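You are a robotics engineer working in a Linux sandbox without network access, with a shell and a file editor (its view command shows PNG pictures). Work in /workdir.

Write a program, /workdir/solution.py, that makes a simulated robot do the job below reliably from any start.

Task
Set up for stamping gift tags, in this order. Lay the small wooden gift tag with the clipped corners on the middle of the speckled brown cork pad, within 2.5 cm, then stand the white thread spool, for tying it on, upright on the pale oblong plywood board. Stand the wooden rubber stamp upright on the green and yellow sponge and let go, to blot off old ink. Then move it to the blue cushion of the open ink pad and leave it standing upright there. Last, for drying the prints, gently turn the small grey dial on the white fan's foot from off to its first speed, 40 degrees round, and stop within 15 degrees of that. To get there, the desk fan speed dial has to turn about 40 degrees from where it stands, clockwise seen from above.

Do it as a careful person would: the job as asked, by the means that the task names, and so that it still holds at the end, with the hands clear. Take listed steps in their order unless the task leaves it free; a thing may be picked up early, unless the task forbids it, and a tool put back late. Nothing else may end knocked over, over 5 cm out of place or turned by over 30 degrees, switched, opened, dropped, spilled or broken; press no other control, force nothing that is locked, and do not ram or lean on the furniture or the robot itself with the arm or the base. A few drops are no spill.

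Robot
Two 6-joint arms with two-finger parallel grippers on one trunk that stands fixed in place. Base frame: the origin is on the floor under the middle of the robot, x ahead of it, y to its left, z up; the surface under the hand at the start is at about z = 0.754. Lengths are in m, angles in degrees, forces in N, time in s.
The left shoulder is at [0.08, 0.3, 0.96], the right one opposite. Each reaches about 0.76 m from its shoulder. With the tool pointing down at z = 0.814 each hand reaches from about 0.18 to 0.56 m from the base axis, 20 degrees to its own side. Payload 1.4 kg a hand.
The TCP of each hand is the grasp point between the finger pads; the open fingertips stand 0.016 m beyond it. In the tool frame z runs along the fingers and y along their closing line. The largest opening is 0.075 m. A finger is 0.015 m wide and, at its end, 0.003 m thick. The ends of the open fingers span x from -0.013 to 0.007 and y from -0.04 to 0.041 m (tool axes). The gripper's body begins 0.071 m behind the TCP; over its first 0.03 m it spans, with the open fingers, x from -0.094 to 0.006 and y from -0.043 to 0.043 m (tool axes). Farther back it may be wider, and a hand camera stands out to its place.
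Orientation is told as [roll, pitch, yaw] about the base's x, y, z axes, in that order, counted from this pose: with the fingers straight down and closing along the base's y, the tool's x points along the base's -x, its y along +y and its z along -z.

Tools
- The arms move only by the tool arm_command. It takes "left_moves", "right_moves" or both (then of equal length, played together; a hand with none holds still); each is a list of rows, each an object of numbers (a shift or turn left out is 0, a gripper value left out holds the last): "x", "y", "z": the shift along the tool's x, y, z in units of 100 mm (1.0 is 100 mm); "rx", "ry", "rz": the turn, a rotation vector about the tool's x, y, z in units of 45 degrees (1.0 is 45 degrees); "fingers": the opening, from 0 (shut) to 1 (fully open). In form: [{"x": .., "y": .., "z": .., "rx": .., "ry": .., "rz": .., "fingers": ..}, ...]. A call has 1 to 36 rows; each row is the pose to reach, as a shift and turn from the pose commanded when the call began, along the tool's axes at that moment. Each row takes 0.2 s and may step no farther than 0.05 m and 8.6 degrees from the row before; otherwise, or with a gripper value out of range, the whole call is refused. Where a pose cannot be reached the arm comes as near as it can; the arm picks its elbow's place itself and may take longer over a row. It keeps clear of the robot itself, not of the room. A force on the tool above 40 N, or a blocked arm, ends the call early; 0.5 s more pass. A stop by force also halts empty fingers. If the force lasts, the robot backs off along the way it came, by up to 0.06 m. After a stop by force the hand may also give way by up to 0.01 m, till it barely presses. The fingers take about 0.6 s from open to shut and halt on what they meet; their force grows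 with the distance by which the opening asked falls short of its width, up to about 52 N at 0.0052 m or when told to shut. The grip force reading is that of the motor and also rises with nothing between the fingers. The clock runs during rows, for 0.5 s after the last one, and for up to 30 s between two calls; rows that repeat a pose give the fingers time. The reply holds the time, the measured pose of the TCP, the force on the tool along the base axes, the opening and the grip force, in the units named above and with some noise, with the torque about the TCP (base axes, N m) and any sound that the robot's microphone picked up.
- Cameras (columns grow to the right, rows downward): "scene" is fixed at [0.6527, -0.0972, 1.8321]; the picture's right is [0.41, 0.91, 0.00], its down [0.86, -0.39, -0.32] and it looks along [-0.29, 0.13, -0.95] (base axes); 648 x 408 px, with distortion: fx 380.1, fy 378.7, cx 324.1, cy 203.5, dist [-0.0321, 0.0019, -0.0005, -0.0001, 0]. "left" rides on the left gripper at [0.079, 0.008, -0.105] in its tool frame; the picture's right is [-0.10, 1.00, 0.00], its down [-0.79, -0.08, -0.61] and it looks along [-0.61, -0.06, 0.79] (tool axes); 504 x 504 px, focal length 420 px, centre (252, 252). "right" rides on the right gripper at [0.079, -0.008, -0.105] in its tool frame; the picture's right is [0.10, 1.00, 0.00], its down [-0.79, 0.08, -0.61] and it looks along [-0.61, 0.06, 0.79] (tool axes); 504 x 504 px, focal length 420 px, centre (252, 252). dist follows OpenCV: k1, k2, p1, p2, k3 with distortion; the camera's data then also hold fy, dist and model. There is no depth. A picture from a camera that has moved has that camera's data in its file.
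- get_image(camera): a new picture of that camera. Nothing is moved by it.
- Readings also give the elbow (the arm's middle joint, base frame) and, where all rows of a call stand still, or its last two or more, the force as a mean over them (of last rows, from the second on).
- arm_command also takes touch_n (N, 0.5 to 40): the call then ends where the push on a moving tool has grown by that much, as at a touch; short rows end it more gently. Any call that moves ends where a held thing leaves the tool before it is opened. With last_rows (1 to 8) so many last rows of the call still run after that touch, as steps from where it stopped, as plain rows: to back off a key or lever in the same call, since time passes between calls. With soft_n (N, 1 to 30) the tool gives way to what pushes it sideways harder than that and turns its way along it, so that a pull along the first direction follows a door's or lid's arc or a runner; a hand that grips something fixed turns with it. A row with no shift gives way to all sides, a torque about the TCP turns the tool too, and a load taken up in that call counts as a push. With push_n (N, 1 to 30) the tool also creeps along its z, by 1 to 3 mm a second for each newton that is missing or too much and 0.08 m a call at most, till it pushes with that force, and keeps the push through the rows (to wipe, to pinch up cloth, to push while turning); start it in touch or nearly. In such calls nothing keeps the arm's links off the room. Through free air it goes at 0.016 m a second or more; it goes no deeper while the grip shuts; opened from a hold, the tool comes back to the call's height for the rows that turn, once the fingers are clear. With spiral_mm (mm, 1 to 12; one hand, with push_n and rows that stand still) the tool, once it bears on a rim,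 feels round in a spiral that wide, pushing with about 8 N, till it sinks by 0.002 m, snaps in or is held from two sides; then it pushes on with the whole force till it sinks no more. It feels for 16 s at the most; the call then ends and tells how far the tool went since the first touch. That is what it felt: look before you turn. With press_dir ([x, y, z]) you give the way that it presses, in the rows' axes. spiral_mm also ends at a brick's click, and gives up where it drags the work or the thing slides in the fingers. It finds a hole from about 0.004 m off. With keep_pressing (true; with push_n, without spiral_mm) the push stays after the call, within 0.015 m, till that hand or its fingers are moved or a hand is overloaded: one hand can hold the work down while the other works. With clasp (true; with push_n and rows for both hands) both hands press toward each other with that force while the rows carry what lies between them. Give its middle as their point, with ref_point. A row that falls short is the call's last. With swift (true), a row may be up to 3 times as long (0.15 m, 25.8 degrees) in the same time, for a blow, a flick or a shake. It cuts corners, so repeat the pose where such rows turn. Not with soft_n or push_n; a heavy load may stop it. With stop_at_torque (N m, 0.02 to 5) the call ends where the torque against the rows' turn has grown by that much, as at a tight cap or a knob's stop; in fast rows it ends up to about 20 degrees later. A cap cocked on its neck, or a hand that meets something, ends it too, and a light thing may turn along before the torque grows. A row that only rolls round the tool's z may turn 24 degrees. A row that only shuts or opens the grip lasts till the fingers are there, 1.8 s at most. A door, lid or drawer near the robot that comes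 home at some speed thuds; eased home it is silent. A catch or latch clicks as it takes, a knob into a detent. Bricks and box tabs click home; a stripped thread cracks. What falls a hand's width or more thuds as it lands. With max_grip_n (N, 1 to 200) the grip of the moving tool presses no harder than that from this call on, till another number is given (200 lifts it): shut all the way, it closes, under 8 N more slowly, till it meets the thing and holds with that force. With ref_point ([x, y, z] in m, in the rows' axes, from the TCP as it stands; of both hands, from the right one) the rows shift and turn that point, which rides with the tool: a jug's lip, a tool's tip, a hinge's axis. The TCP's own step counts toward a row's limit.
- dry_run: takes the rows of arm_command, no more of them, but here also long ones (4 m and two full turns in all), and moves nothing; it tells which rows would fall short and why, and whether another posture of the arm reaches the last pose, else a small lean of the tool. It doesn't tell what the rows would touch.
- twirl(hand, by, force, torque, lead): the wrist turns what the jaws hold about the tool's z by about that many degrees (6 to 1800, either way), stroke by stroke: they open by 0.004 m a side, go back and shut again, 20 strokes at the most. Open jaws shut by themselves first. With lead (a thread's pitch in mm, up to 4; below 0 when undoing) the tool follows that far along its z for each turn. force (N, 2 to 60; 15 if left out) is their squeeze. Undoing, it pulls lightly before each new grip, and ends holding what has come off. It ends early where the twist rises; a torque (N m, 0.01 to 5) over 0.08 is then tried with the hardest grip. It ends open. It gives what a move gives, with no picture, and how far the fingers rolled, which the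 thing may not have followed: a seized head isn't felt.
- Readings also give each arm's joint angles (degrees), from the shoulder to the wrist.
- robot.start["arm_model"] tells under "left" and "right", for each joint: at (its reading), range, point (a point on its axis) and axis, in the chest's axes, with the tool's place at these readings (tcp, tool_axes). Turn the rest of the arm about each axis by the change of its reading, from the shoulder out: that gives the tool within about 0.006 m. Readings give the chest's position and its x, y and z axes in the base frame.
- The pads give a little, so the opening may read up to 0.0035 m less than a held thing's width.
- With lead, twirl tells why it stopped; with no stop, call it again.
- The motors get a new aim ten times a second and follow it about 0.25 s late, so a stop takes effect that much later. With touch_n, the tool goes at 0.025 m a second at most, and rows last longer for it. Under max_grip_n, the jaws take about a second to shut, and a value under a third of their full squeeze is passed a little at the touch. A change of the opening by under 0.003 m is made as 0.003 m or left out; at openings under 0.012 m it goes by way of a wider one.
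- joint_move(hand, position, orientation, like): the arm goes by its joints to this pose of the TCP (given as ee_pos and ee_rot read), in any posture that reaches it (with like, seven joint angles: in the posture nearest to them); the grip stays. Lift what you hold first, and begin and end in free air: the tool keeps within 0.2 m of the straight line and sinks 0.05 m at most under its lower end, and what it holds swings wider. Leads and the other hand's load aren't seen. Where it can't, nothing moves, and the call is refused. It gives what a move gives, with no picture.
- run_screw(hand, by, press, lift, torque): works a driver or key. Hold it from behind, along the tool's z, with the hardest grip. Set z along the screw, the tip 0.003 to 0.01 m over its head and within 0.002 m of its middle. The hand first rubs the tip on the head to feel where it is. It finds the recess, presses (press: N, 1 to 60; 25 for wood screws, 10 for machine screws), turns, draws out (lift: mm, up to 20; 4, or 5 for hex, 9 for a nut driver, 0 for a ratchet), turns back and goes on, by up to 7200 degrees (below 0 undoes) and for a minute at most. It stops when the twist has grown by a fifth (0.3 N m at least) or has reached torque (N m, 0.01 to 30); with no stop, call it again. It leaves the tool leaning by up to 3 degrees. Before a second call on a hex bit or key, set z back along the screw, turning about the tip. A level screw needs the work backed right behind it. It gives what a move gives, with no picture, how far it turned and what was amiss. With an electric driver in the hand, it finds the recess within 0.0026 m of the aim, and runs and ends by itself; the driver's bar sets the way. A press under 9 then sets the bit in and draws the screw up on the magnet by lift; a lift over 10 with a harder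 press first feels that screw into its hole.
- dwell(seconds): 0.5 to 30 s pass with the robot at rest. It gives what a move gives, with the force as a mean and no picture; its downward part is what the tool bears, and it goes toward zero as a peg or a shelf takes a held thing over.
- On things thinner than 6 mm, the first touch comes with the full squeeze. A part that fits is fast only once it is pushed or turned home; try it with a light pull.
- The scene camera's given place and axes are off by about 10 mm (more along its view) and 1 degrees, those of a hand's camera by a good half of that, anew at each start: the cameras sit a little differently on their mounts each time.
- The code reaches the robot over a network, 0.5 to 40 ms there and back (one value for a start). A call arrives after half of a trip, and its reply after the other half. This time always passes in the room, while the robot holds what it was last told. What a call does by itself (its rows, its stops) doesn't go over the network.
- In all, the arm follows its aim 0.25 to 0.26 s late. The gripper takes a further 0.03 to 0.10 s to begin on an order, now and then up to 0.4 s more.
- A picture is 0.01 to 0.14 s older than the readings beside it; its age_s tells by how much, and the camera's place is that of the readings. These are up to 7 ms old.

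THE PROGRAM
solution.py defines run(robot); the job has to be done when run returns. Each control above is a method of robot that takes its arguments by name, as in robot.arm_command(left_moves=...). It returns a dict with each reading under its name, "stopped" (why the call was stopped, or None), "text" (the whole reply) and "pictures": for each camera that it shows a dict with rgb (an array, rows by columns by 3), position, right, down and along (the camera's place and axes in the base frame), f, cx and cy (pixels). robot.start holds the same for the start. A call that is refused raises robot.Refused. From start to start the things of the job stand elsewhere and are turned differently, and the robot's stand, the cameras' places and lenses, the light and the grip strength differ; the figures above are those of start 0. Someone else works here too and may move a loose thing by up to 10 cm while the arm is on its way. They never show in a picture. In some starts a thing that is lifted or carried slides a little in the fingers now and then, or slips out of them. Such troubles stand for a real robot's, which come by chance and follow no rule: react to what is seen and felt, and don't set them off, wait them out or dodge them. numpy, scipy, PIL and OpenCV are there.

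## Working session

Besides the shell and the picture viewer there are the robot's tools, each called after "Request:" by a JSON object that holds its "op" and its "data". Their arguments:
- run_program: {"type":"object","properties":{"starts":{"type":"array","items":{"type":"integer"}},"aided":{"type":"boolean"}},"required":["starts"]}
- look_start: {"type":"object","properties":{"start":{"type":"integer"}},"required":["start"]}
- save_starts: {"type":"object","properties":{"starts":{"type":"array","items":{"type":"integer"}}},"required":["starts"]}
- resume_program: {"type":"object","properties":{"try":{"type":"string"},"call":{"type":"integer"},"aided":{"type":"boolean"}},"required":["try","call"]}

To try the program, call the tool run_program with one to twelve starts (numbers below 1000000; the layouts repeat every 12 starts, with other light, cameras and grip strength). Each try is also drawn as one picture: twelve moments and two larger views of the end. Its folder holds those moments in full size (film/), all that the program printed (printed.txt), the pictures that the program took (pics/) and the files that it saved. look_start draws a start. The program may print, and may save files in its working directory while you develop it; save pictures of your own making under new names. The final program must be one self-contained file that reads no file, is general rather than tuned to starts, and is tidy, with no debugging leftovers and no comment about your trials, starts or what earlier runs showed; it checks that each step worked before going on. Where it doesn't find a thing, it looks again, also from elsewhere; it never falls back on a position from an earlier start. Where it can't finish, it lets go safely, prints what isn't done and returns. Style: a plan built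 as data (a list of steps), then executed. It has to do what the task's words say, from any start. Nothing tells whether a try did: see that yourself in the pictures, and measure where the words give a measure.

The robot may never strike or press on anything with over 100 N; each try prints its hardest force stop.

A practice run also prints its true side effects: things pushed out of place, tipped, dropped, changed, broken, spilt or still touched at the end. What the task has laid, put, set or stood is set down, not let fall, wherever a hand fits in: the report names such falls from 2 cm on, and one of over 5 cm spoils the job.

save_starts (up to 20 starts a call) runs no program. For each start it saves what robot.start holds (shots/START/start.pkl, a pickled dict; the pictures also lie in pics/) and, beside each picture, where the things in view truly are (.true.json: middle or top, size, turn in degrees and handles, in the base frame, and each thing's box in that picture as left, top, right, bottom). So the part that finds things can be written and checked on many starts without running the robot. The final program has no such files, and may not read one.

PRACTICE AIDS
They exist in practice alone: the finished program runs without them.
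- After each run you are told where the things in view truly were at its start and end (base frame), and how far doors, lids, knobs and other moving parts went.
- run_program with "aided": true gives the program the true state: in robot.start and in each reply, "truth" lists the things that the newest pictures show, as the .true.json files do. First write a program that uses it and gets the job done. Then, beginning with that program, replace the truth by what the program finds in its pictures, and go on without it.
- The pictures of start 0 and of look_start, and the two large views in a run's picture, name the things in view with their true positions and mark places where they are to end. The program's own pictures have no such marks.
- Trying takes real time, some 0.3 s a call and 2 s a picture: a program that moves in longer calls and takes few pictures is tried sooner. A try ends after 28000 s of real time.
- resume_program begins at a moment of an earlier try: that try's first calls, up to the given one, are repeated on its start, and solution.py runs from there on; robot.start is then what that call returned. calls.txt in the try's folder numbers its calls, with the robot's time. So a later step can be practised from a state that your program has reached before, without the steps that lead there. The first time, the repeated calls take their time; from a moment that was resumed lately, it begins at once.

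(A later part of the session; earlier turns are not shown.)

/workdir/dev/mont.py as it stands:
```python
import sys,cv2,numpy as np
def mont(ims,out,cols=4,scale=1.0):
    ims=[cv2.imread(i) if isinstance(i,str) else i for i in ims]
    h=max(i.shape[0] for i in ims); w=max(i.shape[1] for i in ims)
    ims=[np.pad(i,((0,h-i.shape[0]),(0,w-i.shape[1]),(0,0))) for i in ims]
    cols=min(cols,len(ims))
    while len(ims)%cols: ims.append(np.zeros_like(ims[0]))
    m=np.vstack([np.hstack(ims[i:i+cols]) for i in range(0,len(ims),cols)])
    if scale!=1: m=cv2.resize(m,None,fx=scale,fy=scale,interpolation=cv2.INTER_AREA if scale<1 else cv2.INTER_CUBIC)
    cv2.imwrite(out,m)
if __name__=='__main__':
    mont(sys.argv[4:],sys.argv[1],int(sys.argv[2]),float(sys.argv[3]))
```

Request:
{"op": "run_program", "data": {"starts": [26,27,28,29,30,31], "aided": true}}

```text
start 26: the program ran to its end; ended at 270 s after 132 calls; force stops 0; side effects: thread tipped; thread was dropped, not set down; picture: runs/025_start26/film.png
truly, at the start (base frame, m): plywood gift tag middle [0.454, 0.093, 0.762], turned -90.0 degrees; cork pad middle [0.413, 0.2, 0.769], turned 67.0 degrees; thread spool middle [0.264, 0.178, 0.781], turned 34.0 degrees; plywood base board middle [0.584, 0.312, 0.764], turned -16.0 degrees; rubber stamp middle [0.409, -0.193, 0.799], turned 100.0 degrees; sponge middle [0.276, 0.05, 0.776]; ink top [0.625, 0.116, 0.774], turned -3.0 degrees; desk fan speed dial middle [0.665, -0.18, 0.807], turned to 0.0 degrees (shut 0.0, open 120.0); ice-cream stick middle [0.519, 0.455, 0.806], turned -65.0 degrees; rough wood block middle [0.512, 0.478, 0.782], turned -77.0 degrees; hot glue gun middle [0.515, -0.054, 0.81], turned 142.0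 degrees; ink pad middle [0.627, 0.152, 0.768], turned -3.0 degrees; desk fan vanes middle [0.693, -0.18, 1.025], turned to 0.0 degrees (shut 0.0, open 180.0); desk fan middle [0.735, -0.18, 0.959], turned -90.0 degrees; marker pen middle [0.745, 0.29, 0.769], turned -104.0 degrees; art brush middle [0.68, -0.56, 0.865], turned -80.0 degrees
truly, at the end (base frame, m): plywood gift tag middle [0.454, 0.093, 0.762], turned -90.0 degrees; cork pad middle [0.413, 0.2, 0.769], turned 67.0 degrees; thread spool middle [0.28, 0.171, 0.774], turned -53.0 degrees; plywood base board middle [0.584, 0.312, 0.764], turned -16.0 degrees; rubber stamp middle [0.409, -0.193, 0.799], turned 100.0 degrees; sponge middle [0.276, 0.05, 0.776]; ink top [0.625, 0.116, 0.774], turned -3.0 degrees; desk fan speed dial middle [0.665, -0.18, 0.807], turned to 0.0 degrees (shut 0.0, open 120.0); ice-cream stick middle [0.519, 0.455, 0.806], turned -65.0 degrees; rough wood block middle [0.512, 0.478, 0.782], turned -77.0 degrees; art brush middle [0.68, -0.56, 0.865], turned -80.0 degrees
truly, parts that move: desk fan speed dial turns from 0 (shut) to 120 (open) degrees: 0 at the start, 0 to 0 on the way, 0 at the end; desk fan vanes turns from 0 (shut) to 180 (open) degrees: 0 at the start, 0 to 0 on the way, 0 at the end; glue gun trigger slides from 0 (shut) to 12 (open) mm: -0 at the start, -0 to -0 on the way, -0 at the end; glue gun switch slides from 0 (shut) to 8 (open) mm: 0 at the start, 0 to 0 on the way, 0 at the end
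DROP thread spool [0.3   0.187 0.825]
Setback: the thread spool left the fingers.
Setback: the fingers didn't close on the thread spool.
Setback: the fingers didn't close on the thread spool.
Setback: the left hand was held up on its way (it fell short).
Setback: the fingers didn't close on the thread spool.
Setback: the fingers didn't close on the thread spool.
Setback: the right hand was held up on its way (it fell short).
Setback: the right hand was held up on its way (it fell short).
Setback: the thread spool now calls for another grip.
Setback: no hand can take the thread spool to the plywood board.
Not done: put the thread spool on the plywood board.

start 27: the program ran to its end; ended at 240 s after 135 calls; force stops 1, the hardest at 40 N; side effects: none; picture: runs/025_start27/film.png
truly, at the start (base frame, m): plywood gift tag middle [0.411, 0.097, 0.762], turned -90.0 degrees; cork pad middle [0.45, 0.293, 0.769], turned 51.0 degrees; thread spool middle [0.355, 0.298, 0.781], turned -55.0 degrees; plywood base board middle [0.636, 0.356, 0.764], turned 86.0 degrees; rubber stamp middle [0.338, -0.234, 0.799], turned -175.0 degrees; sponge middle [0.236, -0.067, 0.776]; ink top [0.55, 0.124, 0.774], turned -91.0 degrees; desk fan speed dial middle [0.665, -0.18, 0.807], turned to 0.0 degrees (shut 0.0, open 120.0); ice-cream stick middle [0.519, 0.455, 0.806], turned -65.0 degrees; rough wood block middle [0.512, 0.478, 0.782], turned -77.0 degrees; ink pad middle [0.586, 0.123, 0.768], turned -91.0 degrees; hot glue gun middle [0.515, -0.054, 0.81], turned 142.0 degrees; desk fan vanes middle [0.693, -0.18, 1.025], turned to 0.0 degrees (shut 0.0, open 180.0); desk fan middle [0.735, -0.18, 0.959], turned -90.0 degrees; marker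 pen middle [0.745, 0.29, 0.769], turned -104.0 degrees; art brush middle [0.68, -0.56, 0.865], turned -80.0 degrees
truly, at the end (base frame, m): plywood gift tag middle [0.411, 0.097, 0.762], turned -90.0 degrees; cork pad middle [0.45, 0.293, 0.769], turned 51.0 degrees; thread spool middle [0.64, 0.355, 0.79], turned 163.0 degrees; plywood base board middle [0.636, 0.356, 0.764], turned 86.0 degrees; rubber stamp middle [0.338, -0.234, 0.799], turned -175.0 degrees; sponge middle [0.236, -0.067, 0.776]; ink top [0.55, 0.124, 0.774], turned -91.0 degrees; desk fan speed dial middle [0.665, -0.18, 0.807], turned to 0.0 degrees (shut 0.0, open 120.0); rough wood block middle [0.512, 0.478, 0.782], turned -77.0 degrees; ice-cream stick middle [0.519, 0.455, 0.806], turned -65.0 degrees; art brush middle [0.68, -0.56, 0.865], turned -80.0 degrees
truly, parts that move: desk fan speed dial turns from 0 (shut) to 120 (open) degrees: 0 at the start, 0 to 0 on the way, 0 at the end; desk fan vanes turns from 0 (shut) to 180 (open) degrees: 0 at the start, 0 to 0 on the way, 0 at the end; glue gun trigger slides from 0 (shut) to 12 (open) mm: -0 at the start, -0 to -0 on the way, -0 at the end; glue gun switch slides from 0 (shut) to 8 (open) mm: 0 at the start, 0 to 0 on the way, 0 at the end
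DROP thread spool [0.37  0.301 0.836]
Setback: the thread spool left the fingers.
Setback: the plywood board doesn't show from close by.
Setback: the fingers didn't close on the thread spool.
Setback: the fingers didn't close on the thread spool.
Setback: the thread spool left the fingers.
Done: put the thread spool on the plywood board.

start 28: the program ran to its end; ended at 214 s after 102 calls; force stops 0; side effects: none; picture: runs/025_start28/film.png
truly, at the start (base frame, m): plywood gift tag middle [0.454, 0.106, 0.762], turned -90.0 degrees; cork pad middle [0.391, 0.315, 0.769], turned 136.0 degrees; thread spool middle [0.288, 0.291, 0.781], turned -99.0 degrees; plywood base board middle [0.57, 0.273, 0.764], turned -92.0 degrees; rubber stamp middle [0.436, -0.181, 0.799], turned -20.0 degrees; sponge middle [0.322, 0.03, 0.776]; ink top [0.564, 0.14, 0.774], turned -90.0 degrees; desk fan speed dial middle [0.665, -0.18, 0.807], turned to 0.0 degrees (shut 0.0, open 120.0); rough wood block middle [0.512, 0.478, 0.782], turned -77.0 degrees; ink pad middle [0.6, 0.14, 0.768], turned -90.0 degrees; hot glue gun middle [0.515, -0.054, 0.81], turned 142.0 degrees; desk fan vanes middle [0.693, -0.18, 1.025], turned to 0.0 degrees (shut 0.0, open 180.0); desk fan middle [0.735, -0.18, 0.959], turned -90.0 degrees; marker pen middle [0.745, 0.29, 0.769], turned -104.0 degrees; art brush middle [0.68, -0.56, 0.865], turned -80.0 degrees; pin tin middle [0.775, 0.47, 0.768], turned -90.0 degrees
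truly, at the end (base frame, m): plywood gift tag middle [0.439, 0.113, 0.762], turned -91.0 degrees; cork pad middle [0.391, 0.315, 0.769], turned 137.0 degrees; thread spool middle [0.572, 0.271, 0.79], turned 56.0 degrees; plywood base board middle [0.57, 0.273, 0.764], turned -92.0 degrees; rubber stamp middle [0.436, -0.181, 0.799], turned -20.0 degrees; sponge middle [0.322, 0.03, 0.776]; ink top [0.564, 0.14, 0.774], turned -90.0 degrees; desk fan speed dial middle [0.665, -0.18, 0.807], turned to 0.0 degrees (shut 0.0, open 120.0); rough wood block middle [0.512, 0.478, 0.782], turned -77.0 degrees; ice-cream stick middle [0.519, 0.455, 0.806], turned -65.0 degrees; art brush middle [0.68, -0.56, 0.865], turned -80.0 degrees
truly, parts that move: desk fan speed dial turns from 0 (shut) to 120 (open) degrees: 0 at the start, 0 to 0 on the way, 0 at the end; desk fan vanes turns from 0 (shut) to 180 (open) degrees: 0 at the start, 0 to 0 on the way, 0 at the end; glue gun trigger slides from 0 (shut) to 12 (open) mm: -0 at the start, -0 to -0 on the way, -0 at the end; glue gun switch slides from 0 (shut) to 8 (open) mm: 0 at the start, 0 to 0 on the way, 0 at the end
DROP thread spool [0.394 0.247 0.834]
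Setback: the thread spool left the fingers.
Done: put the thread spool on the plywood board.

start 29: the program ran to its end; ended at 134 s after 71 calls; force stops 0; side effects: none; picture: runs/025_start29/film.png
truly, at the start (base frame, m): plywood gift tag middle [0.431, 0.083, 0.762], turned -90.0 degrees; cork pad middle [0.43, 0.283, 0.769], turned -136.0 degrees; thread spool middle [0.337, 0.231, 0.781], turned 71.0 degrees; plywood base board middle [0.578, 0.261, 0.764], turned 112.0 degrees; rubber stamp middle [0.36, -0.231, 0.799], turned -174.0 degrees; sponge middle [0.296, 0.009, 0.776]; ink top [0.552, 0.057, 0.774], turned -2.0 degrees; desk fan speed dial middle [0.665, -0.23, 0.807], turned to 0.0 degrees (shut 0.0, open 120.0); ice-cream stick middle [0.519, 0.405, 0.806], turned -65.0 degrees; drawing pin middle [0.516, 0.44, 0.81], turned -70.0 degrees; rough wood block middle [0.512, 0.428, 0.782], turned -77.0 degrees; hot glue gun middle [0.515, -0.104, 0.81], turned 142.0 degrees; glue gun trigger middle [0.521, -0.108, 0.799], slid to -0.0 (shut 0.0, open 0.012); ink pad middle [0.553, 0.093, 0.768], turned -2.0 degrees; desk fan vanes middle [0.693, -0.23, 1.025], turned to 0.0 degrees (shut 0.0, open 180.0); desk fan middle [0.735, -0.23, 0.959], turned -90.0 degrees
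truly, at the end (base frame, m): plywood gift tag middle [0.431, 0.083, 0.762], turned -90.0 degrees; cork pad middle [0.43, 0.283, 0.769], turned -136.0 degrees; thread spool middle [0.579, 0.26, 0.79], turned 62.0 degrees; plywood base board middle [0.578, 0.261, 0.764], turned 112.0 degrees; rubber stamp middle [0.36, -0.231, 0.799], turned -174.0 degrees; sponge middle [0.296, 0.009, 0.776]; ink top [0.552, 0.057, 0.774], turned -2.0 degrees; desk fan speed dial middle [0.665, -0.23, 0.807], turned to 0.0 degrees (shut 0.0, open 120.0); rough wood block middle [0.512, 0.428, 0.782], turned -77.0 degrees; ice-cream stick middle [0.519, 0.405, 0.806], turned -65.0 degrees; chequered paper vanes middle [0.53, 0.815, 0.769], its own corners [[0.421, 0.866, 0.765], [0.479, 0.706, 0.764], [0.536, 0.812, 0.765], [0.581, 0.924, 0.764]], 79% lying open; chequered pinwheel hub middle [0.53, 0.815, 0.763], turned to 0.0 degrees (shut 0.0, open 360.0)
truly, parts that move: desk fan speed dial turns from 0 (shut) to 120 (open) degrees: 0 at the start, 0 to 0 on the way, 0 at the end; glue gun trigger slides from 0 (shut) to 12 (open) mm: -0 at the start, -0 to -0 on the way, -0 at the end; desk fan vanes turns from 0 (shut) to 180 (open) degrees: 0 at the start, 0 to 0 on the way, 0 at the end; chequered pinwheel hub turns from 0 (shut) to 360 (open) degrees: 0 at the start, 0 to 0 on the way, 0 at the end; glue gun switch slides from 0 (shut) to 8 (open) mm: 0 at the start, 0 to 0 on the way, 0 at the end
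DROP thread spool [0.382 0.237 0.827]
Setback: the thread spool left the fingers.
Done: put the thread spool on the plywood board.

start 30: the program ran to its end; ended at 192 s after 99 calls; force stops 0; side effects: none; picture: runs/025_start30/film.png
truly, at the start (base frame, m): plywood gift tag middle [0.406, 0.052, 0.762], turned -90.0 degrees; cork pad middle [0.417, 0.272, 0.769], turned -149.0 degrees; thread spool middle [0.375, 0.179, 0.781], turned 91.0 degrees; plywood base board middle [0.63, 0.251, 0.764], turned 92.0 degrees; rubber stamp middle [0.31, -0.153, 0.799], turned 66.0 degrees; sponge middle [0.26, -0.01, 0.776]; ink top [0.558, 0.031, 0.774], turned -8.0 degrees; desk fan speed dial middle [0.665, -0.23, 0.807], turned to 0.0 degrees (shut 0.0, open 120.0); ice-cream stick middle [0.519, 0.405, 0.806], turned -65.0 degrees; drawing pin middle [0.516, 0.44, 0.81], turned -70.0 degrees; rough wood block middle [0.512, 0.428, 0.782], turned -77.0 degrees; hot glue gun middle [0.515, -0.104, 0.81], turned 142.0 degrees; glue gun trigger middle [0.521, -0.108, 0.799], slid to -0.0 (shut 0.0, open 0.012); ink pad middle [0.563, 0.067, 0.768], turned -8.0 degrees; desk fan vanes middle [0.693, -0.23, 1.025], turned to 0.0 degrees (shut 0.0, open 180.0); desk fan middle [0.735, -0.23, 0.959], turned -90.0 degrees
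truly, at the end (base frame, m): plywood gift tag middle [0.406, 0.052, 0.762], turned -90.0 degrees; cork pad middle [0.417, 0.272, 0.769], turned -149.0 degrees; thread spool middle [0.63, 0.252, 0.79], turned -80.0 degrees; plywood base board middle [0.63, 0.251, 0.764], turned 92.0 degrees; rubber stamp middle [0.31, -0.153, 0.799], turned 66.0 degrees; sponge middle [0.26, -0.01, 0.776]; ink top [0.558, 0.031, 0.774], turned -8.0 degrees; desk fan speed dial middle [0.665, -0.23, 0.807], turned to 0.0 degrees (shut 0.0, open 120.0); rough wood block middle [0.512, 0.428, 0.782], turned -77.0 degrees; ice-cream stick middle [0.519, 0.405, 0.806], turned -65.0 degrees; chequered paper vanes middle [0.53, 0.815, 0.769], its own corners [[0.421, 0.866, 0.765], [0.479, 0.706, 0.764], [0.536, 0.812, 0.765], [0.581, 0.924, 0.764]], 79% lying open; chequered pinwheel hub middle [0.53, 0.815, 0.763], turned to 0.0 degrees (shut 0.0, open 360.0); art brush middle [0.68, -0.61, 0.865], turned -80.0 degrees
truly, parts that move: desk fan speed dial turns from 0 (shut) to 120 (open) degrees: 0 at the start, 0 to 0 on the way, 0 at the end; glue gun trigger slides from 0 (shut) to 12 (open) mm: -0 at the start, -0 to -0 on the way, -0 at the end; desk fan vanes turns from 0 (shut) to 180 (open) degrees: 0 at the start, 0 to 0 on the way, 0 at the end; chequered pinwheel hub turns from 0 (shut) to 360 (open) degrees: 0 at the start, 0 to 0 on the way, 0 at the end; glue gun switch slides from 0 (shut) to 8 (open) mm: 0 at the start, 0 to 0 on the way, 0 at the end
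DROP thread spool [0.615 0.213 0.844]
Setback: the thread spool left the fingers.
Setback: no hand can take the thread spool to the plywood board.
Setback: the thread spool can't be set down as it is held.
Done: put the thread spool on the plywood board.

start 31: the program ran to its end; ended at 174 s after 98 calls; force stops 0; side effects: none; picture: runs/025_start31/film.png
truly, at the start (base frame, m): plywood gift tag middle [0.408, 0.111, 0.762], turned -90.0 degrees; cork pad middle [0.495, 0.305, 0.769], turned -97.0 degrees; thread spool middle [0.375, 0.249, 0.781], turned 153.0 degrees; plywood base board middle [0.64, 0.301, 0.764], turned 2.0 degrees; rubber stamp middle [0.362, -0.235, 0.799], turned -49.0 degrees; sponge middle [0.29, -0.021, 0.776]; ink top [0.522, 0.108, 0.774], turned -1.0 degrees; desk fan speed dial middle [0.665, -0.18, 0.807], turned to 0.0 degrees (shut 0.0, open 120.0); ice-cream stick middle [0.519, 0.455, 0.806], turned -65.0 degrees; rough wood block middle [0.512, 0.478, 0.782], turned -77.0 degrees; ink pad middle [0.523, 0.144, 0.768], turned -1.0 degrees; hot glue gun middle [0.515, -0.054, 0.81], turned 142.0 degrees; desk fan vanes middle [0.693, -0.18, 1.025], turned to 0.0 degrees (shut 0.0, open 180.0); desk fan middle [0.735, -0.18, 0.959], turned -90.0 degrees; marker pen middle [0.745, 0.29, 0.769], turned -104.0 degrees; pin tin middle [0.775, 0.47, 0.768], turned -90.0 degrees
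truly, at the end (base frame, m): plywood gift tag middle [0.408, 0.111, 0.762], turned -90.0 degrees; cork pad middle [0.495, 0.305, 0.769], turned -97.0 degrees; thread spool middle [0.665, 0.346, 0.79], turned -171.0 degrees; plywood base board middle [0.665, 0.345, 0.764], turned 0.0 degrees; rubber stamp middle [0.362, -0.235, 0.799], turned -49.0 degrees; sponge middle [0.29, -0.021, 0.776]; ink top [0.522, 0.108, 0.774], turned -1.0 degrees; desk fan speed dial middle [0.665, -0.18, 0.807], turned to 0.0 degrees (shut 0.0, open 120.0); ice-cream stick middle [0.519, 0.455, 0.806], turned -65.0 degrees; rough wood block middle [0.512, 0.478, 0.782], turned -77.0 degrees; chequered paper vanes middle [0.53, 0.865, 0.769], its own corners [[0.421, 0.916, 0.765], [0.479, 0.756, 0.764], [0.536, 0.862, 0.765], [0.581, 0.974, 0.764]], 79% lying open
truly, parts that move: desk fan speed dial turns from 0 (shut) to 120 (open) degrees: 0 at the start, 0 to 0 on the way, 0 at the end; desk fan vanes turns from 0 (shut) to 180 (open) degrees: 0 at the start, 0 to 0 on the way, 0 at the end; glue gun trigger slides from 0 (shut) to 12 (open) mm: -0 at the start, -0 to -0 on the way, -0 at the end; glue gun switch slides from 0 (shut) to 8 (open) mm: 0 at the start, 0 to 0 on the way, 0 at the end
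Setback: the thread spool can't be set down as it is held.
DROP thread spool [0.494 0.313 0.837]
Setback: the thread spool left the fingers.
Done: put the thread spool on the plywood board.
```

```bash
cd /workdir; for s in 26 27; do echo == $s; sed -n '/DROP/,$p' runs/025_start$s/trace.txt | cut -c1-200 | grep -v touch; done
```

```text
== 26
DROP thread spool [0.3   0.187 0.825]
Setback: the thread spool left the fingers.
[41 11s] scene   sponge*:-4,-1 cushion*:-2,-4 board*:-1,-1 pad*:-1,1 tag*:-3,-2 spool*(lean90/90):-2,1 stamp*:-3,-5 foot
[41 11s] choose 1.19 left put (0.575,0.311,0.794 az4 t55)
[44 12s] left (0.532,0.311,0.854 az1 t19)  board*:-0,-1
[47 12s] ends -0.6412985365659871 0.42000604
[47 12s] left (0.262,0.158,0.835 az50 t20)  spool*(lean88/90):-5,5
[47 12s] holds put the thread spool on the plywood board [0.2446 0.1997 0.0122] 0.04028860350321724 0.19127510047777752
[47 13s] choose 10.98 left put (0.582,0.308,0.800 az-116 t-55)
[52 13s] ends 0.8802954349034686 0.2644077
[52 13s] left (0.273,0.161,0.816 az39 t32)  pad:-0,1 spool*(lean88/90):2,4
[55 13s] take (0.273,0.168,0.776 az37 t33) err [ 0.6 -7.1 40.9] 2.6deg f [-0.4  0.9  0.8] gap 0.0749
[55 13s] shut (0.273,0.168,0.776 az37 t33) err [ 0.6 -7.1 40.9] 2.6deg f [-0.4  0.9  0.8] gap 0.0749
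Setback: the fingers didn't close on the thread spool.
[55 13s] choose 9.06 left put (0.584,0.310,0.801 az-116 t-40)
[58 14s] left (0.561,0.354,0.858 az-59 t20)  board*:1,-0
[61 14s] ends -0.6254123801194408 0.6047335
[61 14s] left (0.268,0.159,0.835 az50 t20)  spool*(lean88/90):-2,4
[61 14s] holds put the thread spool on the plywood board [0.2426 0.2002 0.0125] 0.03602319116515464 0.1891685530688848
[61 15s] choose 10.56 left put (0.583,0.309,0.801 az-116 t-50)
[66 15s] left (0.272,0.164,0.818 az41 t34)  pad:0,2 MISSED-spool
[69 15s] take (0.269,0.168,0.774 az37 t38) err [ 3.2 -3.6 43.6] 5.7deg f [ 0.5 -0.4  0.6] gap 0.0749
[69 15s] shut (0.269,0.168,0.774 az37 t38) err [ 3.2 -3.6 43.6] 5.7deg f [ 0.5 -0.4  0.6] gap 0.0749
Setback: the fingers didn't close on the thread spool.
[69 15s] choose 11.1 left put (0.584,0.309,0.801 az-116 t-50)
[72 16s] left (0.561,0.353,0.858 az-59 t20)  board*:1,-0
[74 16s] ends 0.7530084757092459 0.42819533
[74 16s] left (0.266,0.161,0.834 az50 t19)  spool*(lean88/90):-0,4
[74 17s] holds put the thread spool on the plywood board [0.2414 0.1996 0.0125] 0.03774021501709217 0.18795987898366323
[74 17s] choose 10.67 left put (0.584,0.310,0.801 az-116 t-45)
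Setback: the left hand was held up on its way (it fell short).
[78 17s] choose 11.41 left put (0.584,0.309,0.801 az-116 t-50)
[81 18s] left (0.562,0.353,0.859 az-59 t20)  board*:1,-0
[83 18s] ends 0.7495382826245499 0.5683661
[83 18s] left (0.264,0.159,0.836 az50 t19)  spool*(lean88/90):0,4
[83 18s] holds put the thread spool on the plywood board [0.2413 0.1993 0.0126] 0.03814386563156784 0.18785486484709424
[83 18s] choose 11.71 left put (0.584,0.309,0.801 az-116 t-50)
[88 19s] left (0.269,0.163,0.816 az40 t33)  pad:1,2 MISSED-spool
[91 19s] take (0.271,0.167,0.775 az37 t38) err [-1.6 -4.1 41.2] 6.0deg f [-0.4  0.2  0.5] gap 0.0749
[91 19s] shut (0.271,0.167,0.775 az37 t38) err [-1.6 -4.1 41.2] 6.0deg f [-0.4  0.2  0.5] gap 0.0749
Setback: the fingers didn't close on the thread spool.
[91 19s] choose 12.57 left put (0.584,0.308,0.800 az-116 t-55)
[94 19s] left (0.561,0.353,0.859 az-59 t20)  board*:1,-1
[97 20s] ends 0.7573392821488514 0.52963984
[97 20s] left (0.265,0.160,0.835 az50 t20)  spool*(lean88/90):0,4
[97 20s] holds put the thread spool on the plywood board [0.2411 0.1999 0.0126] 0.03787297626018028 0.18773101042571422
[97 20s] choose 12.7 left put (0.584,0.308,0.800 az-116 t-55)
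[102 21s] left (0.274,0.164,0.816 az38 t33)  pad:1,2 MISSED-spool
[105 21s] take (0.271,0.168,0.775 az37 t33) err [ 2.6 -3.3 41.1] 1.6deg f [ 0.4 -0.1  2.2] gap 0.0749
[105 21s] shut (0.271,0.168,0.775 az37 t33) err [ 2.6 -3.3 41.1] 1.6deg f [ 0.4 -0.1  2.2] gap 0.0749
Setback: the fingers didn't close on the thread spool.
[105 21s] choose inf
[105 26s] halted 7.81 right put (0.251,0.278,0.792 az-50 t-45)
[109 26s] ends 0.7289098251496509 0.48440135
[109 26s] right (0.268,0.153,0.835 az55 t20)  spool*(lean88/90):-0,4
[109 26s] holds put the thread spool on the plywood board [0.2425 0.1987 0.0125] 0.039148098716119836 0.18920326731096482
[109 26s] choose inf
[109 31s] halted 7.85 right put (0.251,0.278,0.792 az-50 t-45)
Setback: the right hand was held up on its way (it fell short).
[113 31s] choose inf
[113 35s] halted 8.35 right put (0.251,0.278,0.792 az-50 t-45)
[116 36s] ends 0.7217972145995039 0.4535647
[116 36s] right (0.268,0.160,0.839 az55 t20)  spool*(lean88/90):-0,3
[116 36s] holds put the thread spool on the plywood board [0.2425 0.199  0.0127] 0.0418500896187364 0.18919509976369608
[116 36s] choose inf
[116 40s] halted 8.27 right put (0.251,0.278,0.792 az-50 t-45)
Setback: the right hand was held up on its way (it fell short).
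[120 40s] choose inf
[120 45s] halted 8.77 right put (0.251,0.278,0.792 az-50 t-45)
[123 45s] ends 0.7212607446491979 0.46267298
[123 45s] right (0.267,0.157,0.840 az55 t20)  spool*(lean88/90):-0,3
[123 45s] holds put the thread spool on the plywood board [0.2425 0.1989 0.0127] 0.04391785578259966 0.18920680967361087
[123 46s] choose 12.89 left put (0.584,0.308,0.800 az-116 t-55)
Setback: the thread spool now calls for another grip.
[124 46s] choose 12.89 left put (0.584,0.308,0.800 az-116 t-55)
[127 46s] left (0.563,0.354,0.859 az-59 t20)  board*:1,-1
[129 47s] ends -0.6257462634050743 0.5262929
[129 47s] left (0.263,0.157,0.835 az50 t19)  spool*(lean89/90):-2,4
[129 47s] holds put the thread spool on the plywood board [0.2439 0.1989 0.013 ] 0.02638118190478997 0.19036582429193633
[129 47s] choose inf
[129 52s] halted inf
[131 52s] ends -0.5647010159508477 0.9362042
[131 52s] left (0.287,0.192,0.840 az-120 t19)  spool*(lean90/90):-5,-2
Setback: no hand can take the thread spool to the plywood board.
Not done: put the thread spool on the plywood board.
== 27
DROP thread spool [0.37  0.301 0.836]
Setback: the thread spool left the fingers.
[43 11s] scene   sponge*:4,0 cushion*:5,-0 MISSED-board pad*:8,0 tag*:6,-1 spool*(lean92/90):7,0 stamp*:4,-0
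[43 11s] choose 2.05 left put (0.471,0.303,0.792 az-9 t60)
[46 12s] left (0.416,0.315,0.848 az-9 t30)  MISSED-board pad:8,0
[48 13s] left (0.430,0.286,0.857 az20 t20)  MISSED-board
[50 13s] left (0.472,0.312,0.868 az-50 t1)  MISSED-board pad:9,0
[52 14s] left (0.465,0.303,0.866 az-0 t0)  MISSED-board
Setback: the plywood board doesn't show from close by.
[54 15s] scene   sponge*:4,-0 cushion*:5,-1 board*:11,0 pad*:9,1 tag*:6,-1 spool*(lean93/90):7,-0 stamp*:4,-1
[54 15s] choose 2.3 left put (0.640,0.352,0.792 az36 t60)
[58 15s] left (0.597,0.318,0.843 az35 t30)  board*:11,0
[60 16s] ends -0.4957797822174839 0.73519784
[60 16s] left (0.345,0.296,0.835 az10 t10)  spool*(lean87/90):9,-0
[60 16s] holds put the thread spool on the plywood board [-0.0747  0.2659  0.0113] 0.0508241468532085 0.2244822304606358
[60 16s] choose 1.41 left put (0.646,0.354,0.799 az-114 t-50)
[63 16s] ends 0.9153163355876195 0.43771797
[63 16s] left (0.341,0.296,0.806 az7 t37)  spool*(lean88/90):9,-0
[65 17s] take (0.343,0.296,0.772 az7 t38) err [ 0.1 -0.3  0.3] 0.3deg f [ 0.6 -0.4  2.9] gap 0.0748
[66 17s] shut (0.343,0.296,0.772 az7 t38) err [1.5 0.2 0.7] 0.9deg f [0.7 0.9 0.5] gap 0.0162
Setback: the fingers didn't close on the thread spool.
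[68 17s] choose 1.95 left put (0.646,0.353,0.799 az-114 t-50)
[71 17s] left (0.582,0.376,0.876 az-15 t20)  board*:11,-0
[76 18s] ends 0.7400707891174955 0.6695309
[76 18s] left (0.334,0.299,0.836 az-0 t21)  pad:10,0 spool*(lean88/90):11,1
[76 18s] holds put the thread spool on the plywood board [-0.0739  0.2669  0.0114] 0.039836509576530524 0.22527488876290347
[76 18s] choose 1.96 left put (0.646,0.354,0.799 az-114 t-50)
[80 19s] ends 0.9152382513713557 0.47744408
[80 19s] left (0.343,0.296,0.806 az8 t38)  spool*(lean88/90):11,1
[81] STOPPED stopped in row 4 (left hand): the force on the tool passed its limit at 40 N (the readings are from after the stop); the commanded pose is now the measured one
[81 19s] take (0.342,0.296,0.772 az8 t38) err [-2.3 -0.2  0.6] 0.8deg f [-1.   0.4  0.9] gap 0.0748
[82] STOPPED stopped in row 3 (left hand): the held thing left the tool; the commanded pose is now the measured one
[82 19s] shut (0.342,0.296,0.772 az8 t38) err [-0.4 -0.7  1.7] 0.4deg f [1.2 1.3 0.2] gap 0.0162
Setback: the fingers didn't close on the thread spool.
[84 19s] choose 2.46 left put (0.646,0.353,0.799 az-114 t-50)
[89 19s] left (0.580,0.376,0.877 az-15 t20)  board*:11,0
[92 20s] ends 0.7336175633793959 0.6091204
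[92 20s] left (0.334,0.299,0.835 az-0 t20)  pad:11,0 spool*(lean88/90):13,1
[92 20s] holds put the thread spool on the plywood board [-0.0747  0.2684  0.0116] 0.03685843269333581 0.22684771815366211
[92 20s] choose 3.07 left put (0.647,0.355,0.799 az-114 t-40)
[95 21s] ends 0.9597265423065708 0.36101002
[95 21s] left (0.339,0.295,0.805 az8 t48)  pad:11,0 spool*(lean88/90):12,1
[96 21s] take (0.340,0.295,0.771 az8 t48) err [1.6 0.9 0.3] 0.3deg f [1.4 1.2 3.8] gap 0.0748
[97 21s] shut (0.340,0.295,0.771 az8 t48) err [1.  1.6 0.5] 0.5deg f [-0.4 -1.2 -0.7] gap 0.0238
[99 21s] left (0.336,0.296,0.803 az8 t48)  board*:22,14 HELD true-pred [-12.  -1.   5.] tilt 89 yaw 2
[99 22s] glance 0.92 0.8
[100] STOPPED stopped in row 17 (left hand): the held thing left the tool; the commanded pose is now the measured one
Setback: the thread spool left the fingers.
[104 23s] scene   sponge*:4,-1 cushion*:6,-1 board*:12,-0 pad*:10,1 tag*:7,-2 spool*(lean92/90):10,0 stamp*:5,-1
[104 23s] choose inf
[104 27s] halted 4.61 left put (0.270,0.338,0.776 az-90 t0)
[107 28s] ends -0.5452645380134978 0.5718915
[107 28s] left (0.378,0.374,0.833 az44 t10)  spool*(lean85/90):10,2
[107 28s] holds put the thread spool on the plywood board [0.0191 0.2467 0.0101] 0.09399853406286492 0.21184505246929158
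[107 28s] choose 1.03 left put (0.647,0.355,0.798 az-114 t-40)
[110 29s] ends 0.9503725158662741 0.3931545
[110 29s] left (0.375,0.373,0.802 az36 t43)  spool*(lean87/90):10,2
[113 29s] take (0.375,0.374,0.769 az36 t47) err [-2.7  1.4 -1.3] 0.9deg f [-2.9 -2.3  4.5] gap 0.0748
[114 29s] shut (0.375,0.374,0.769 az36 t47) err [-1.6  1.2 -1. ] 0.6deg f [-2.6 -1.2  3. ] gap 0.0259
[116 29s] left (0.375,0.373,0.800 az36 t48)  board*:11,0 HELD true-pred [-11.  -2.   4.] tilt 89 yaw 1
[116 29s] glance 0.96 0.76
[119 30s] left (0.609,0.315,0.837 az-115 t-40)  board*:11,-0 HELD true-pred [-9. -1.  3.] tilt 0 yaw 7
[124 30s] left (0.646,0.356,0.833 az-115 t-40)  board*:11,-0 HELD true-pred [-9. -0.  4.] tilt 0 yaw 7
[129 31s] put (0.647,0.355,0.799 az-115 t-40) err [ 2.6 -0.3  4.7] 0.6deg f [ 0.9 -0.2  0.7] gap 0.0259
[133 31s] left (0.599,0.389,0.862 az-35 t29)  board*:11,0 spool*:11,-0
[133 31s] holds put the thread spool on the plywood board [-0.0016 -0.005   0.0083] 0.9998905301689028 -0.022082628540207313
Done: put the thread spool on the plywood board.
[135 32s] scene   sponge*:4,-1 cushion*:5,-0 board*:11,0 pad*:10,1 tag*:6,-2 spool*:11,-0 stamp*:5,-1
[135 32s] holds put the thread spool on the plywood board [-0.0017 -0.0047  0.0084] 0.9998874189888259 -0.022317828968546897
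```

```bash
cd /workdir; for s in 28 30 31; do echo == $s; sed -n '/left (0.4[12].*t3[789])/,$p' runs/025_start$s/trace.txt | cut -c1-200 | grep -v touch; done
```

```text
== 28
[20 14s] left (0.419,0.268,0.950 az-4 t37)  cushion:-8,2
[20 15s] choose 0.0 left put (0.564,0.279,0.793 az-112 t-5)
[23 15s] left (0.554,0.325,0.853 az-72 t20)  cushion:-3,3 board*:-5,3 foot
[25 16s] left (0.283,0.296,0.848 az68 t-1)  pad:-4,7 spool*:-3,6
[27 17s] left (0.322,0.251,0.849 az69 t1)  spool*:-4,6
[27 17s] holds put the thread spool on the plywood board [-0.0378  0.2432 -0.0001] 0.9999904077236463 0.21249090833082118
[27 17s] choose 0.0 left put (0.567,0.282,0.793 az-111 t-5)
[31 18s] left (0.321,0.252,0.817 az-120 t-5)  spool*:-7,5
[32 18s] take (0.320,0.247,0.784 az-120 t-5) err [0.3 0.2 0.4] 0.6deg f [0.6 1.5 2.8] gap 0.075
[33 18s] shut (0.320,0.247,0.784 az-120 t-5) err [-2.   1.8 -1.7] 0.8deg f [-1.8  1.3  0.7] gap 0.0245
[35 18s] left (0.314,0.250,0.813 az-120 t-5)  MISSED-board HELD true-pred [ 7. -4.  1.] tilt 1 yaw 85
[35 18s] glance 0.8 0.68
DROP thread spool [0.394 0.247 0.834]
Setback: the thread spool left the fingers.
[44 20s] scene   sponge*:-6,2 cushion*:-6,4 board*:-6,4 pad*:-6,6 tag*:-6,3 spool*(lean92/90):-6,3 stamp*:-4,1 foot
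[44 20s] choose inf
[44 25s] halted 0.9 left put (0.422,0.199,0.779 az-110 t0)
[47 25s] ends -0.5057101261418739 0.96752334
[47 25s] left (0.435,0.225,0.836 az50 t10)  board:-6,4 spool*(lean92/90):-5,5
[47 25s] holds put the thread spool on the plywood board [-0.0612  0.1368  0.0142] -0.03635152707524604 0.10172244758177092
[47 25s] choose inf
[47 30s] halted 0.94 left put (0.422,0.199,0.779 az-110 t0)
[50 30s] ends -0.3559046594316497 0.9545368
[50 30s] left (0.444,0.233,0.813 az42 t-2)  spool*(lean92/90):-5,5
[52 30s] take (0.443,0.234,0.778 az42 t-2) err [ 0.5 -0.1 -0. ] 0.1deg f [0.9 0.4 1.2] gap 0.0748
[53 30s] shut (0.443,0.234,0.778 az42 t-2) err [-0.7 -1.5 -1.1] 0.7deg f [ 0.4 -0.5  1.3] gap 0.0267
[64 31s] put (0.423,0.201,0.778 az-110 t-1) err [ 0.2 -1.3 -2.2] 0.4deg f [0.3 0.4 3.9] gap 0.0267
[68 31s] ends -0.6053686839923884 0.88990223
[68 31s] left (0.429,0.217,0.840 az-106 t20)  spool*(lean90/90):-7,-1
[68 31s] holds put the thread spool on the plywood board [-0.0637  0.1314  0.0143] -0.007139166802937652 0.09955863013954981
[68 31s] choose 0.89 left put (0.557,0.274,0.793 az29 t55)
[72 32s] left (0.504,0.250,0.845 az28 t30)  board*:-6,5
[76 33s] ends -0.6216199428597691 0.9235788
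[76 33s] left (0.429,0.215,0.835 az-106 t20)  spool*(lean91/90):-9,-1
[76 33s] holds put the thread spool on the plywood board [-0.0646  0.1332  0.0142] -0.012027091414988558 0.1013772699760329
[76 33s] choose 0.93 left put (0.557,0.274,0.793 az29 t55)
[79 33s] left (0.422,0.189,0.817 az-112 t-36)  spool*(lean91/90):-7,2
[81 33s] take (0.422,0.194,0.781 az-112 t-36) err [ 0.1  0.6 -1.7] 0.5deg f [-0.6 -0.7  1.4] gap 0.075
[82 33s] shut (0.422,0.194,0.781 az-112 t-36) err [ 0.4  0.9 -2.2] 0.4deg f [ 1.2 -1.   2.9] gap 0.0263
[84 33s] left (0.418,0.197,0.804 az-112 t-36)  MISSED-board HELD true-pred [ 7. -0.  1.] tilt 90 yaw 1
[84 34s] glance 1.0 0.84
[87 34s] left (0.561,0.275,0.828 az29 t55)  MISSED-board HELD true-pred [ 2. -7. -6.] tilt 1 yaw -64
[88 34s] left (0.561,0.275,0.828 az29 t55)  MISSED-board HELD true-pred [ 2. -7. -6.] tilt 1 yaw -64
[94 35s] put (0.561,0.275,0.794 az29 t55) err [3.4 0.6 6.4] 1.1deg f [-2.9  0.5  4.9] gap 0.0262
[100 35s] left (0.535,0.262,0.850 az27 t29)  board*:-4,6 spool*:-3,6
[100 35s] holds put the thread spool on the plywood board [-0.0013 -0.0033  0.0084] 0.9999432611183258 -0.02253174854827317
Done: put the thread spool on the plywood board.
[102 36s] scene   sponge*:-4,3 cushion*:-4,4 board*:-4,6 pad*:-4,7 tag*:-4,3 spool*:-3,6 MISSED-stamp foot
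[102 36s] holds put the thread spool on the plywood board [-0.0014 -0.0028  0.0085] 0.9999866566261854 -0.023025734045744553
== 30
[20 7s] left (0.419,0.269,0.951 az-5 t38)  board:15,-6
[20 8s] choose 0.15 left put (0.641,0.246,0.791 az-9 t30)
[23 8s] left (0.580,0.254,0.841 az-6 t30)  board*:19,-10
[26 9s] left (0.403,0.193,0.846 az-111 t20)  sponge:12,-4 spool*:16,-7
[26 9s] holds put the thread spool on the plywood board [-0.0641  0.2594  0.0001] 0.9999852903256473 0.22861258800441087
[26 10s] choose 0.19 left put (0.646,0.241,0.790 az-19 t35)
[29 10s] left (0.387,0.166,0.816 az60 t33)  pad:20,-7 spool*:18,-6
[30 10s] take (0.391,0.170,0.781 az60 t35) err [ 0.8 -0.9  0.6] 0.5deg f [ 0.2 -0.4  1.7] gap 0.075
[31 10s] shut (0.391,0.170,0.781 az60 t35) err [ 0.7  1.1 -0.9] 0.4deg f [-0.5 -0.8  0.4] gap 0.0253
[33 10s] left (0.387,0.173,0.808 az60 t35)  board*:21,-12 HELD true-pred [-18.   8.   2.] tilt 1 yaw -90
[33 10s] glance 1.0 0.84
DROP thread spool [0.615 0.213 0.844]
Setback: the thread spool left the fingers.
[42 12s] scene   sponge*:14,-4 cushion*:14,-12 board*:20,-12 pad*:20,-6 tag*:16,-8 spool*(lean86/90):18,-11 stamp*:9,-5
[42 12s] choose inf
[42 16s] halted inf
[46 17s] ends -0.6576069536247717 0.6552042
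[46 17s] left (0.545,0.193,0.837 az19 t20)  board:21,-12 spool*(lean89/90):21,-10
Setback: no hand can take the thread spool to the plywood board.
[46 17s] choose 5.61 left put (0.650,0.239,0.801 az-129 t-35)
[51 17s] left (0.602,0.281,0.849 az-36 t30)  board*:22,-13 spool(lean88/90):21,-11
[54 18s] ends 0.858948626402874 0.6079156
[54 18s] left (0.535,0.195,0.833 az9 t30)  spool*(lean88/90):21,-11
[54 18s] holds put the thread spool on the plywood board [-0.0317  0.0629  0.0145] 0.0322374833759178 0.02133508174996912
[54 18s] choose 2.0 left put (0.651,0.238,0.800 az-129 t-35)
[56 19s] ends 0.9804367864390537 0.31905848
[56 19s] left (0.557,0.198,0.810 az14 t53)  board:22,-13 spool*(lean89/90):21,-11
[58 19s] take (0.556,0.198,0.772 az13 t54) err [-0.3  0.2 -0.5] 0.2deg f [-0.7  1.   1.9] gap 0.0748
[59 19s] shut (0.556,0.198,0.772 az13 t54) err [-0.7  1.  -2.1] 0.5deg f [-1.2  0.5  1.2] gap 0.026
Setback: the thread spool can't be set down as it is held.
[69 19s] put (0.471,0.141,0.792 az-130 t-35) err [ 2.   0.9 -2.2] 1.1deg f [-0.7  0.8  4.6] gap 0.026
[71 20s] choose 0.19 left put (0.649,0.239,0.790 az-19 t35)
[74 20s] left (0.587,0.244,0.847 az-6 t30)  board*:22,-13
[76 21s] left (0.451,0.162,0.841 az-40 t30)  cushion:15,-13 spool*:20,-13
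[76 21s] holds put the thread spool on the plywood board [-0.0972  0.1771  0.0003] 0.9998816542131859 0.15189144567801238
[76 22s] choose 0.2 left put (0.649,0.240,0.790 az-19 t35)
[79 22s] left (0.475,0.142,0.815 az-60 t36)  spool*:20,-13
[81 22s] take (0.475,0.142,0.781 az-60 t36) err [1.2 0.  0.5] 0.4deg f [-2.9 -0.2  2.6] gap 0.0748
[82 22s] shut (0.475,0.142,0.781 az-60 t36) err [-0.1  0.2 -1. ] 0.5deg f [-1.5  0.3  1.4] gap 0.025
[84 22s] left (0.470,0.144,0.803 az-60 t35)  MISSED-board HELD true-pred [-21.  13.   3.] tilt 1 yaw -81
[84 23s] glance 1.0 0.84
[87 23s] left (0.648,0.241,0.824 az-20 t35)  board*:23,-13 HELD true-pred [-25.  12.   4.] tilt 1 yaw -81
[88 23s] left (0.648,0.241,0.824 az-20 t35)  board*:23,-13 HELD true-pred [-25.  12.   4.] tilt 1 yaw -81
[93 24s] put (0.650,0.239,0.788 az-20 t35) err [ 2.1 -0.2 -1.2] 0.5deg f [-1.3 -0.4  2.2] gap 0.0249
[97 24s] left (0.624,0.248,0.852 az-16 t30)  board*:23,-13 spool*:24,-13
[97 24s] holds put the thread spool on the plywood board [ 0.0006 -0.0015  0.008 ] 0.9998552291006249 -0.029461209897980185
Done: put the thread spool on the plywood board.
[99 25s] scene   sponge*:15,-5 cushion*:16,-13 board*:23,-13 pad*:22,-7 tag*:18,-9 spool*:22,-11 stamp*:10,-6
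[99 25s] holds put the thread spool on the plywood board [0.0025 0.0001 0.0093] 0.9999374563572722 -0.030885017697251806
== 31
[20 6s] left (0.421,0.268,0.947 az-5 t38)  board:-18,4
[20 7s] choose 0.09 left put (0.618,0.305,0.792 az2 t25)
[23 8s] left (0.575,0.289,0.854 az21 t19)  board*:-17,5
[26 8s] left (0.364,0.227,0.850 az80 t19)  spool*:-14,3
[26 8s] holds put the thread spool on the plywood board [-0.2667 -0.042   0.0002] 0.9999936224657616 0.2162140171691856
[26 9s] choose 0.11 left put (0.623,0.304,0.793 az2 t25)
[29 9s] left (0.356,0.257,0.817 az-40 t24)  cushion:-13,1 spool*:-12,1
[30 10s] take (0.360,0.253,0.785 az-40 t25) err [1.3 0.2 0.2] 0.4deg f [-0.1  1.3  2.1] gap 0.075
[31 10s] shut (0.360,0.253,0.785 az-40 t25) err [-0.5 -0.3 -1.7] 0.2deg f [-0.6  0.6  1.4] gap 0.0248
[33 10s] left (0.354,0.253,0.810 az-40 t24)  MISSED-board-gone HELD true-pred [12. -0. -1.] tilt 1 yaw -27
[34 10s] scene   sponge:-14,2 cushion:-14,0 board*:-14,2 pad:-14,3
Setback: the thread spool can't be set down as it is held.
[43 10s] put (0.347,0.262,0.783 az-40 t25) err [ 2.8 -0.2 -0.9] 0.8deg f [-2.5  0.9 10.4] gap 0.0248
[45 11s] choose 0.19 left put (0.648,0.346,0.793 az20 t35)
[48 12s] left (0.607,0.301,0.848 az45 t30)  board*:-13,4
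[51 12s] left (0.334,0.249,0.850 az32 t20)  pad:-13,3 spool*:-14,4
[51 12s] holds put the thread spool on the plywood board [-0.2994 -0.086  -0.0003] 0.9999356742678521 0.2483757273234825
[51 13s] choose 0.19 left put (0.649,0.348,0.792 az20 t35)
[54 13s] left (0.355,0.268,0.817 az-91 t34)  spool*:-13,2
[55 14s] take (0.353,0.264,0.785 az-90 t35) err [0.8 0.2 1. ] 0.4deg f [0.7 1.1 2.3] gap 0.075
[56 14s] shut (0.353,0.264,0.785 az-90 t35) err [-1.  -0.7 -0.7] 0.6deg f [2.2 0.  1. ] gap 0.025
[58 14s] left (0.347,0.263,0.814 az-90 t35)  MISSED-board HELD true-pred [14. -2. -1.] tilt 1 yaw -27
[58 14s] glance 1.0 0.68
DROP thread spool [0.494 0.313 0.837]
Setback: the thread spool left the fingers.
[67 16s] scene   sponge*:-12,1 cushion*:-12,-0 board*:-12,3 pad*:-12,3 tag*:-12,2 spool*:-12,1 stamp*:35,312
[67 16s] choose 0.19 left put (0.650,0.347,0.793 az20 t35)
[71 17s] left (0.603,0.303,0.842 az45 t29)  board*:-11,3
[73 17s] left (0.511,0.280,0.868 az90 t20)  pad*:-11,2 spool*:-12,2
[73 17s] holds put the thread spool on the plywood board [-0.1482 -0.0436  0.0177] 0.9996627825054166 0.097206097226082
[73 18s] choose 0.19 left put (0.651,0.347,0.793 az20 t35)
[76 19s] left (0.502,0.301,0.839 az40 t36)  board:-11,3 spool*:-11,3
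[77 19s] take (0.504,0.302,0.801 az40 t36) err [0.5 0.2 1.8] 0.5deg f [ 0.4 -0.5  3.1] gap 0.0748
[78 19s] shut (0.504,0.302,0.801 az40 t36) err [-1.1 -0.7 -0.7] 0.5deg f [-0.3  0.1  1. ] gap 0.025
[80 19s] left (0.498,0.302,0.823 az40 t35)  MISSED-board HELD true-pred [11. -4.  0.] tilt 2 yaw 28
[80 19s] glance 1.0 0.68
[83 20s] left (0.629,0.345,0.826 az20 t35)  board*:-11,3 HELD true-pred [10. -3.  1.] tilt 1 yaw 28
[85 20s] left (0.649,0.347,0.826 az20 t36)  board*:-11,3 HELD true-pred [ 9. -4.  1.] tilt 1 yaw 28
[92 20s] put (0.650,0.346,0.792 az20 t35) err [1.7 0.9 1.4] 0.7deg f [-0.7 -0.9  1.5] gap 0.025
[96 21s] left (0.625,0.337,0.853 az25 t30)  board*:-11,2 spool*:-9,2
[96 21s] holds put the thread spool on the plywood board [0.0018 0.0005 0.0083] 0.9998872640707464 -0.026537724819729776
Done: put the thread spool on the plywood board.
[98 21s] scene   sponge*:-12,1 cushion*:-12,-0 board*:-11,3 pad*:-12,3 tag*:-11,1 spool*:-10,2 stamp*:36,312
[98 21s] holds put the thread spool on the plywood board [0.001  0.0008 0.0088] 0.999917392446611 -0.026303222279772262
```

```bash
cd /workdir; sed -n '1,/DROP/p' runs/025_start27/trace.txt | cut -c1-200; sed -n '1,9p' runs/025_start31/trace.txt | cut -c1-200; python3 dev/mont.py v/a.png 3 1.0 runs/025_start27/ov_035.jpg runs/025_start27/ov_043.jpg runs/025_start27/ov_046.jpg runs/025_start31/ov_003.jpg runs/025_start31/ov_034.jpg runs/025_start31/ov_067.jpg; grep -h "choose" runs/023*/trace.txt | awk '{print $4}' | sort -n | tr '\n' ' '
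```

```text
[3 4s] scene   sponge*:8,2 cushion*:8,-1 board*:14,-0 pad*:14,1 tag*:10,-0 spool*:12,-1 stamp*:8,3
[5 4s] right (0.264,-0.154,0.953 az34 t1)  stamp:6,4 MISSED-foot-gone
[7 4s] right (0.274,-0.061,0.947 az47 t14)  pad:1,6 tag:-1,5 MISSED-foot-gone
[9 4s] right (0.343,-0.072,0.951 az38 t37)  cushion:-2,1 pad:2,3 tag:-1,2 MISSED-foot-gone
[11 5s] right (0.420,-0.253,0.950 az8 t39)  foot*:6,1
[14 5s] left (0.306,0.237,0.956 az-17 t2)  cushion:-0,1 spool:2,1
[16 5s] left (0.260,0.042,0.945 az-52 t14)  sponge:2,3 stamp:2,2
[18 5s] left (0.383,0.230,0.951 az-12 t15)  cushion:1,1
[20 6s] left (0.421,0.266,0.952 az-5 t38)  board:7,3
[20 7s] choose 0.15 left put (0.640,0.358,0.792 az6 t30)
[23 7s] left (0.595,0.356,0.851 az6 t20)  board*:8,3
[25 8s] left (0.336,0.327,0.837 az-50 t29)  pad:8,1 spool*:8,0
[25 8s] holds put the thread spool on the plywood board [-0.0796  0.2784 -0.0003] 0.999994155081217 0.2483609707142138
[25 9s] choose 0.16 left put (0.643,0.357,0.790 az6 t30)
[28 9s] left (0.359,0.301,0.815 az-40 t30)  pad:8,-0 spool*:8,-0
[31 9s] take (0.360,0.300,0.781 az-40 t30) err [-1.7 -0.8 -2.4] 0.5deg f [-1.3  0.4 -0.1] gap 0.0751
[32 9s] shut (0.360,0.300,0.781 az-40 t30) err [-1.2 -1.2 -2.3] 0.5deg f [ 0.1  0.5 -0.3] gap 0.0262
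[34 9s] left (0.354,0.299,0.810 az-40 t30)  board*:-157,-54 HELD true-pred [-8. -0.  4.] tilt 1 yaw -54
[34 10s] glance 0.68 0.68
DROP thread spool [0.37  0.301 0.836]
[3 4s] scene   sponge*:1,14 cushion*:-4,14 board*:-6,18 pad*:-6,18 tag*:-2,15 spool*:-3,14 stamp*:46,326
[5 4s] right (0.265,-0.156,0.950 az34 t-0)  MISSED-foot-gone
[7 4s] right (0.265,-0.071,0.951 az50 t11)  sponge:-17,4 board:-19,6 pad:-19,6 MISSED-foot-gone
[9 5s] right (0.343,-0.076,0.946 az39 t37)  cushion:-20,2 board:-20,6 pad:-20,6 MISSED-foot-gone
[11 5s] right (0.417,-0.249,0.948 az8 t38)  foot*:-9,4
[14 5s] left (0.286,0.240,0.955 az-17 t-3)  cushion:-16,1 spool:-14,1
[16 6s] left (0.257,0.048,0.949 az-52 t14)  sponge:-17,2
[18 6s] left (0.381,0.229,0.949 az-13 t15)  cushion:-18,3 board:-19,4 pad:-18,4
[20 6s] left (0.421,0.268,0.947 az-5 t38)  board:-18,4
0.0 0.0 0.0 0.0 0.0 0.0 0.0 0.01 0.03 0.04 0.07 0.09 0.09 0.09 0.09 0.09 0.09 0.09 0.12 0.14 0.14 0.14 0.16 0.19 0.19 0.2 0.2 0.22 0.22 0.23 0.26 0.26 0.27 0.27 0.27 0.27 0.28 0.28 0.28 0.29 0.35 0.35 0.42 0.49 0.59 0.63 0.64 0.64 0.65 0.67 0.7 0.74 0.75 0.86 0.97 1.11 1.6 2.07 2.17 2.35 2.92 2.95 3.0 3.01 3.35 [ WARN:0@0.006] global loadsave.cpp:275 findDecoder imread_('runs/025_start27/ov_035.jpg'): can't open/read file: check file path/integrity
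Traceback (most recent call last):
  File "/workdir/dev/mont.py", line 12, in <module>
    mont(sys.argv[4:],sys.argv[1],int(sys.argv[2]),float(sys.argv[3]))
    ~~~~^^^^^^^^^^^^^^^^^^^^^^^^^^^^^^^^^^^^^^^^^^^^^^^^^^^^^^^^^^^^^^
  File "/workdir/dev/mont.py", line 4, in mont
    h=max(i.shape[0] for i in ims); w=max(i.shape[1] for i in ims)
  File "/workdir/dev/mont.py", line 4, in <genexpr>
    h=max(i.shape[0] for i in ims); w=max(i.shape[1] for i in ims)
          ^^^^^^^
AttributeError: 'NoneType' object has no attribute 'shape'
```

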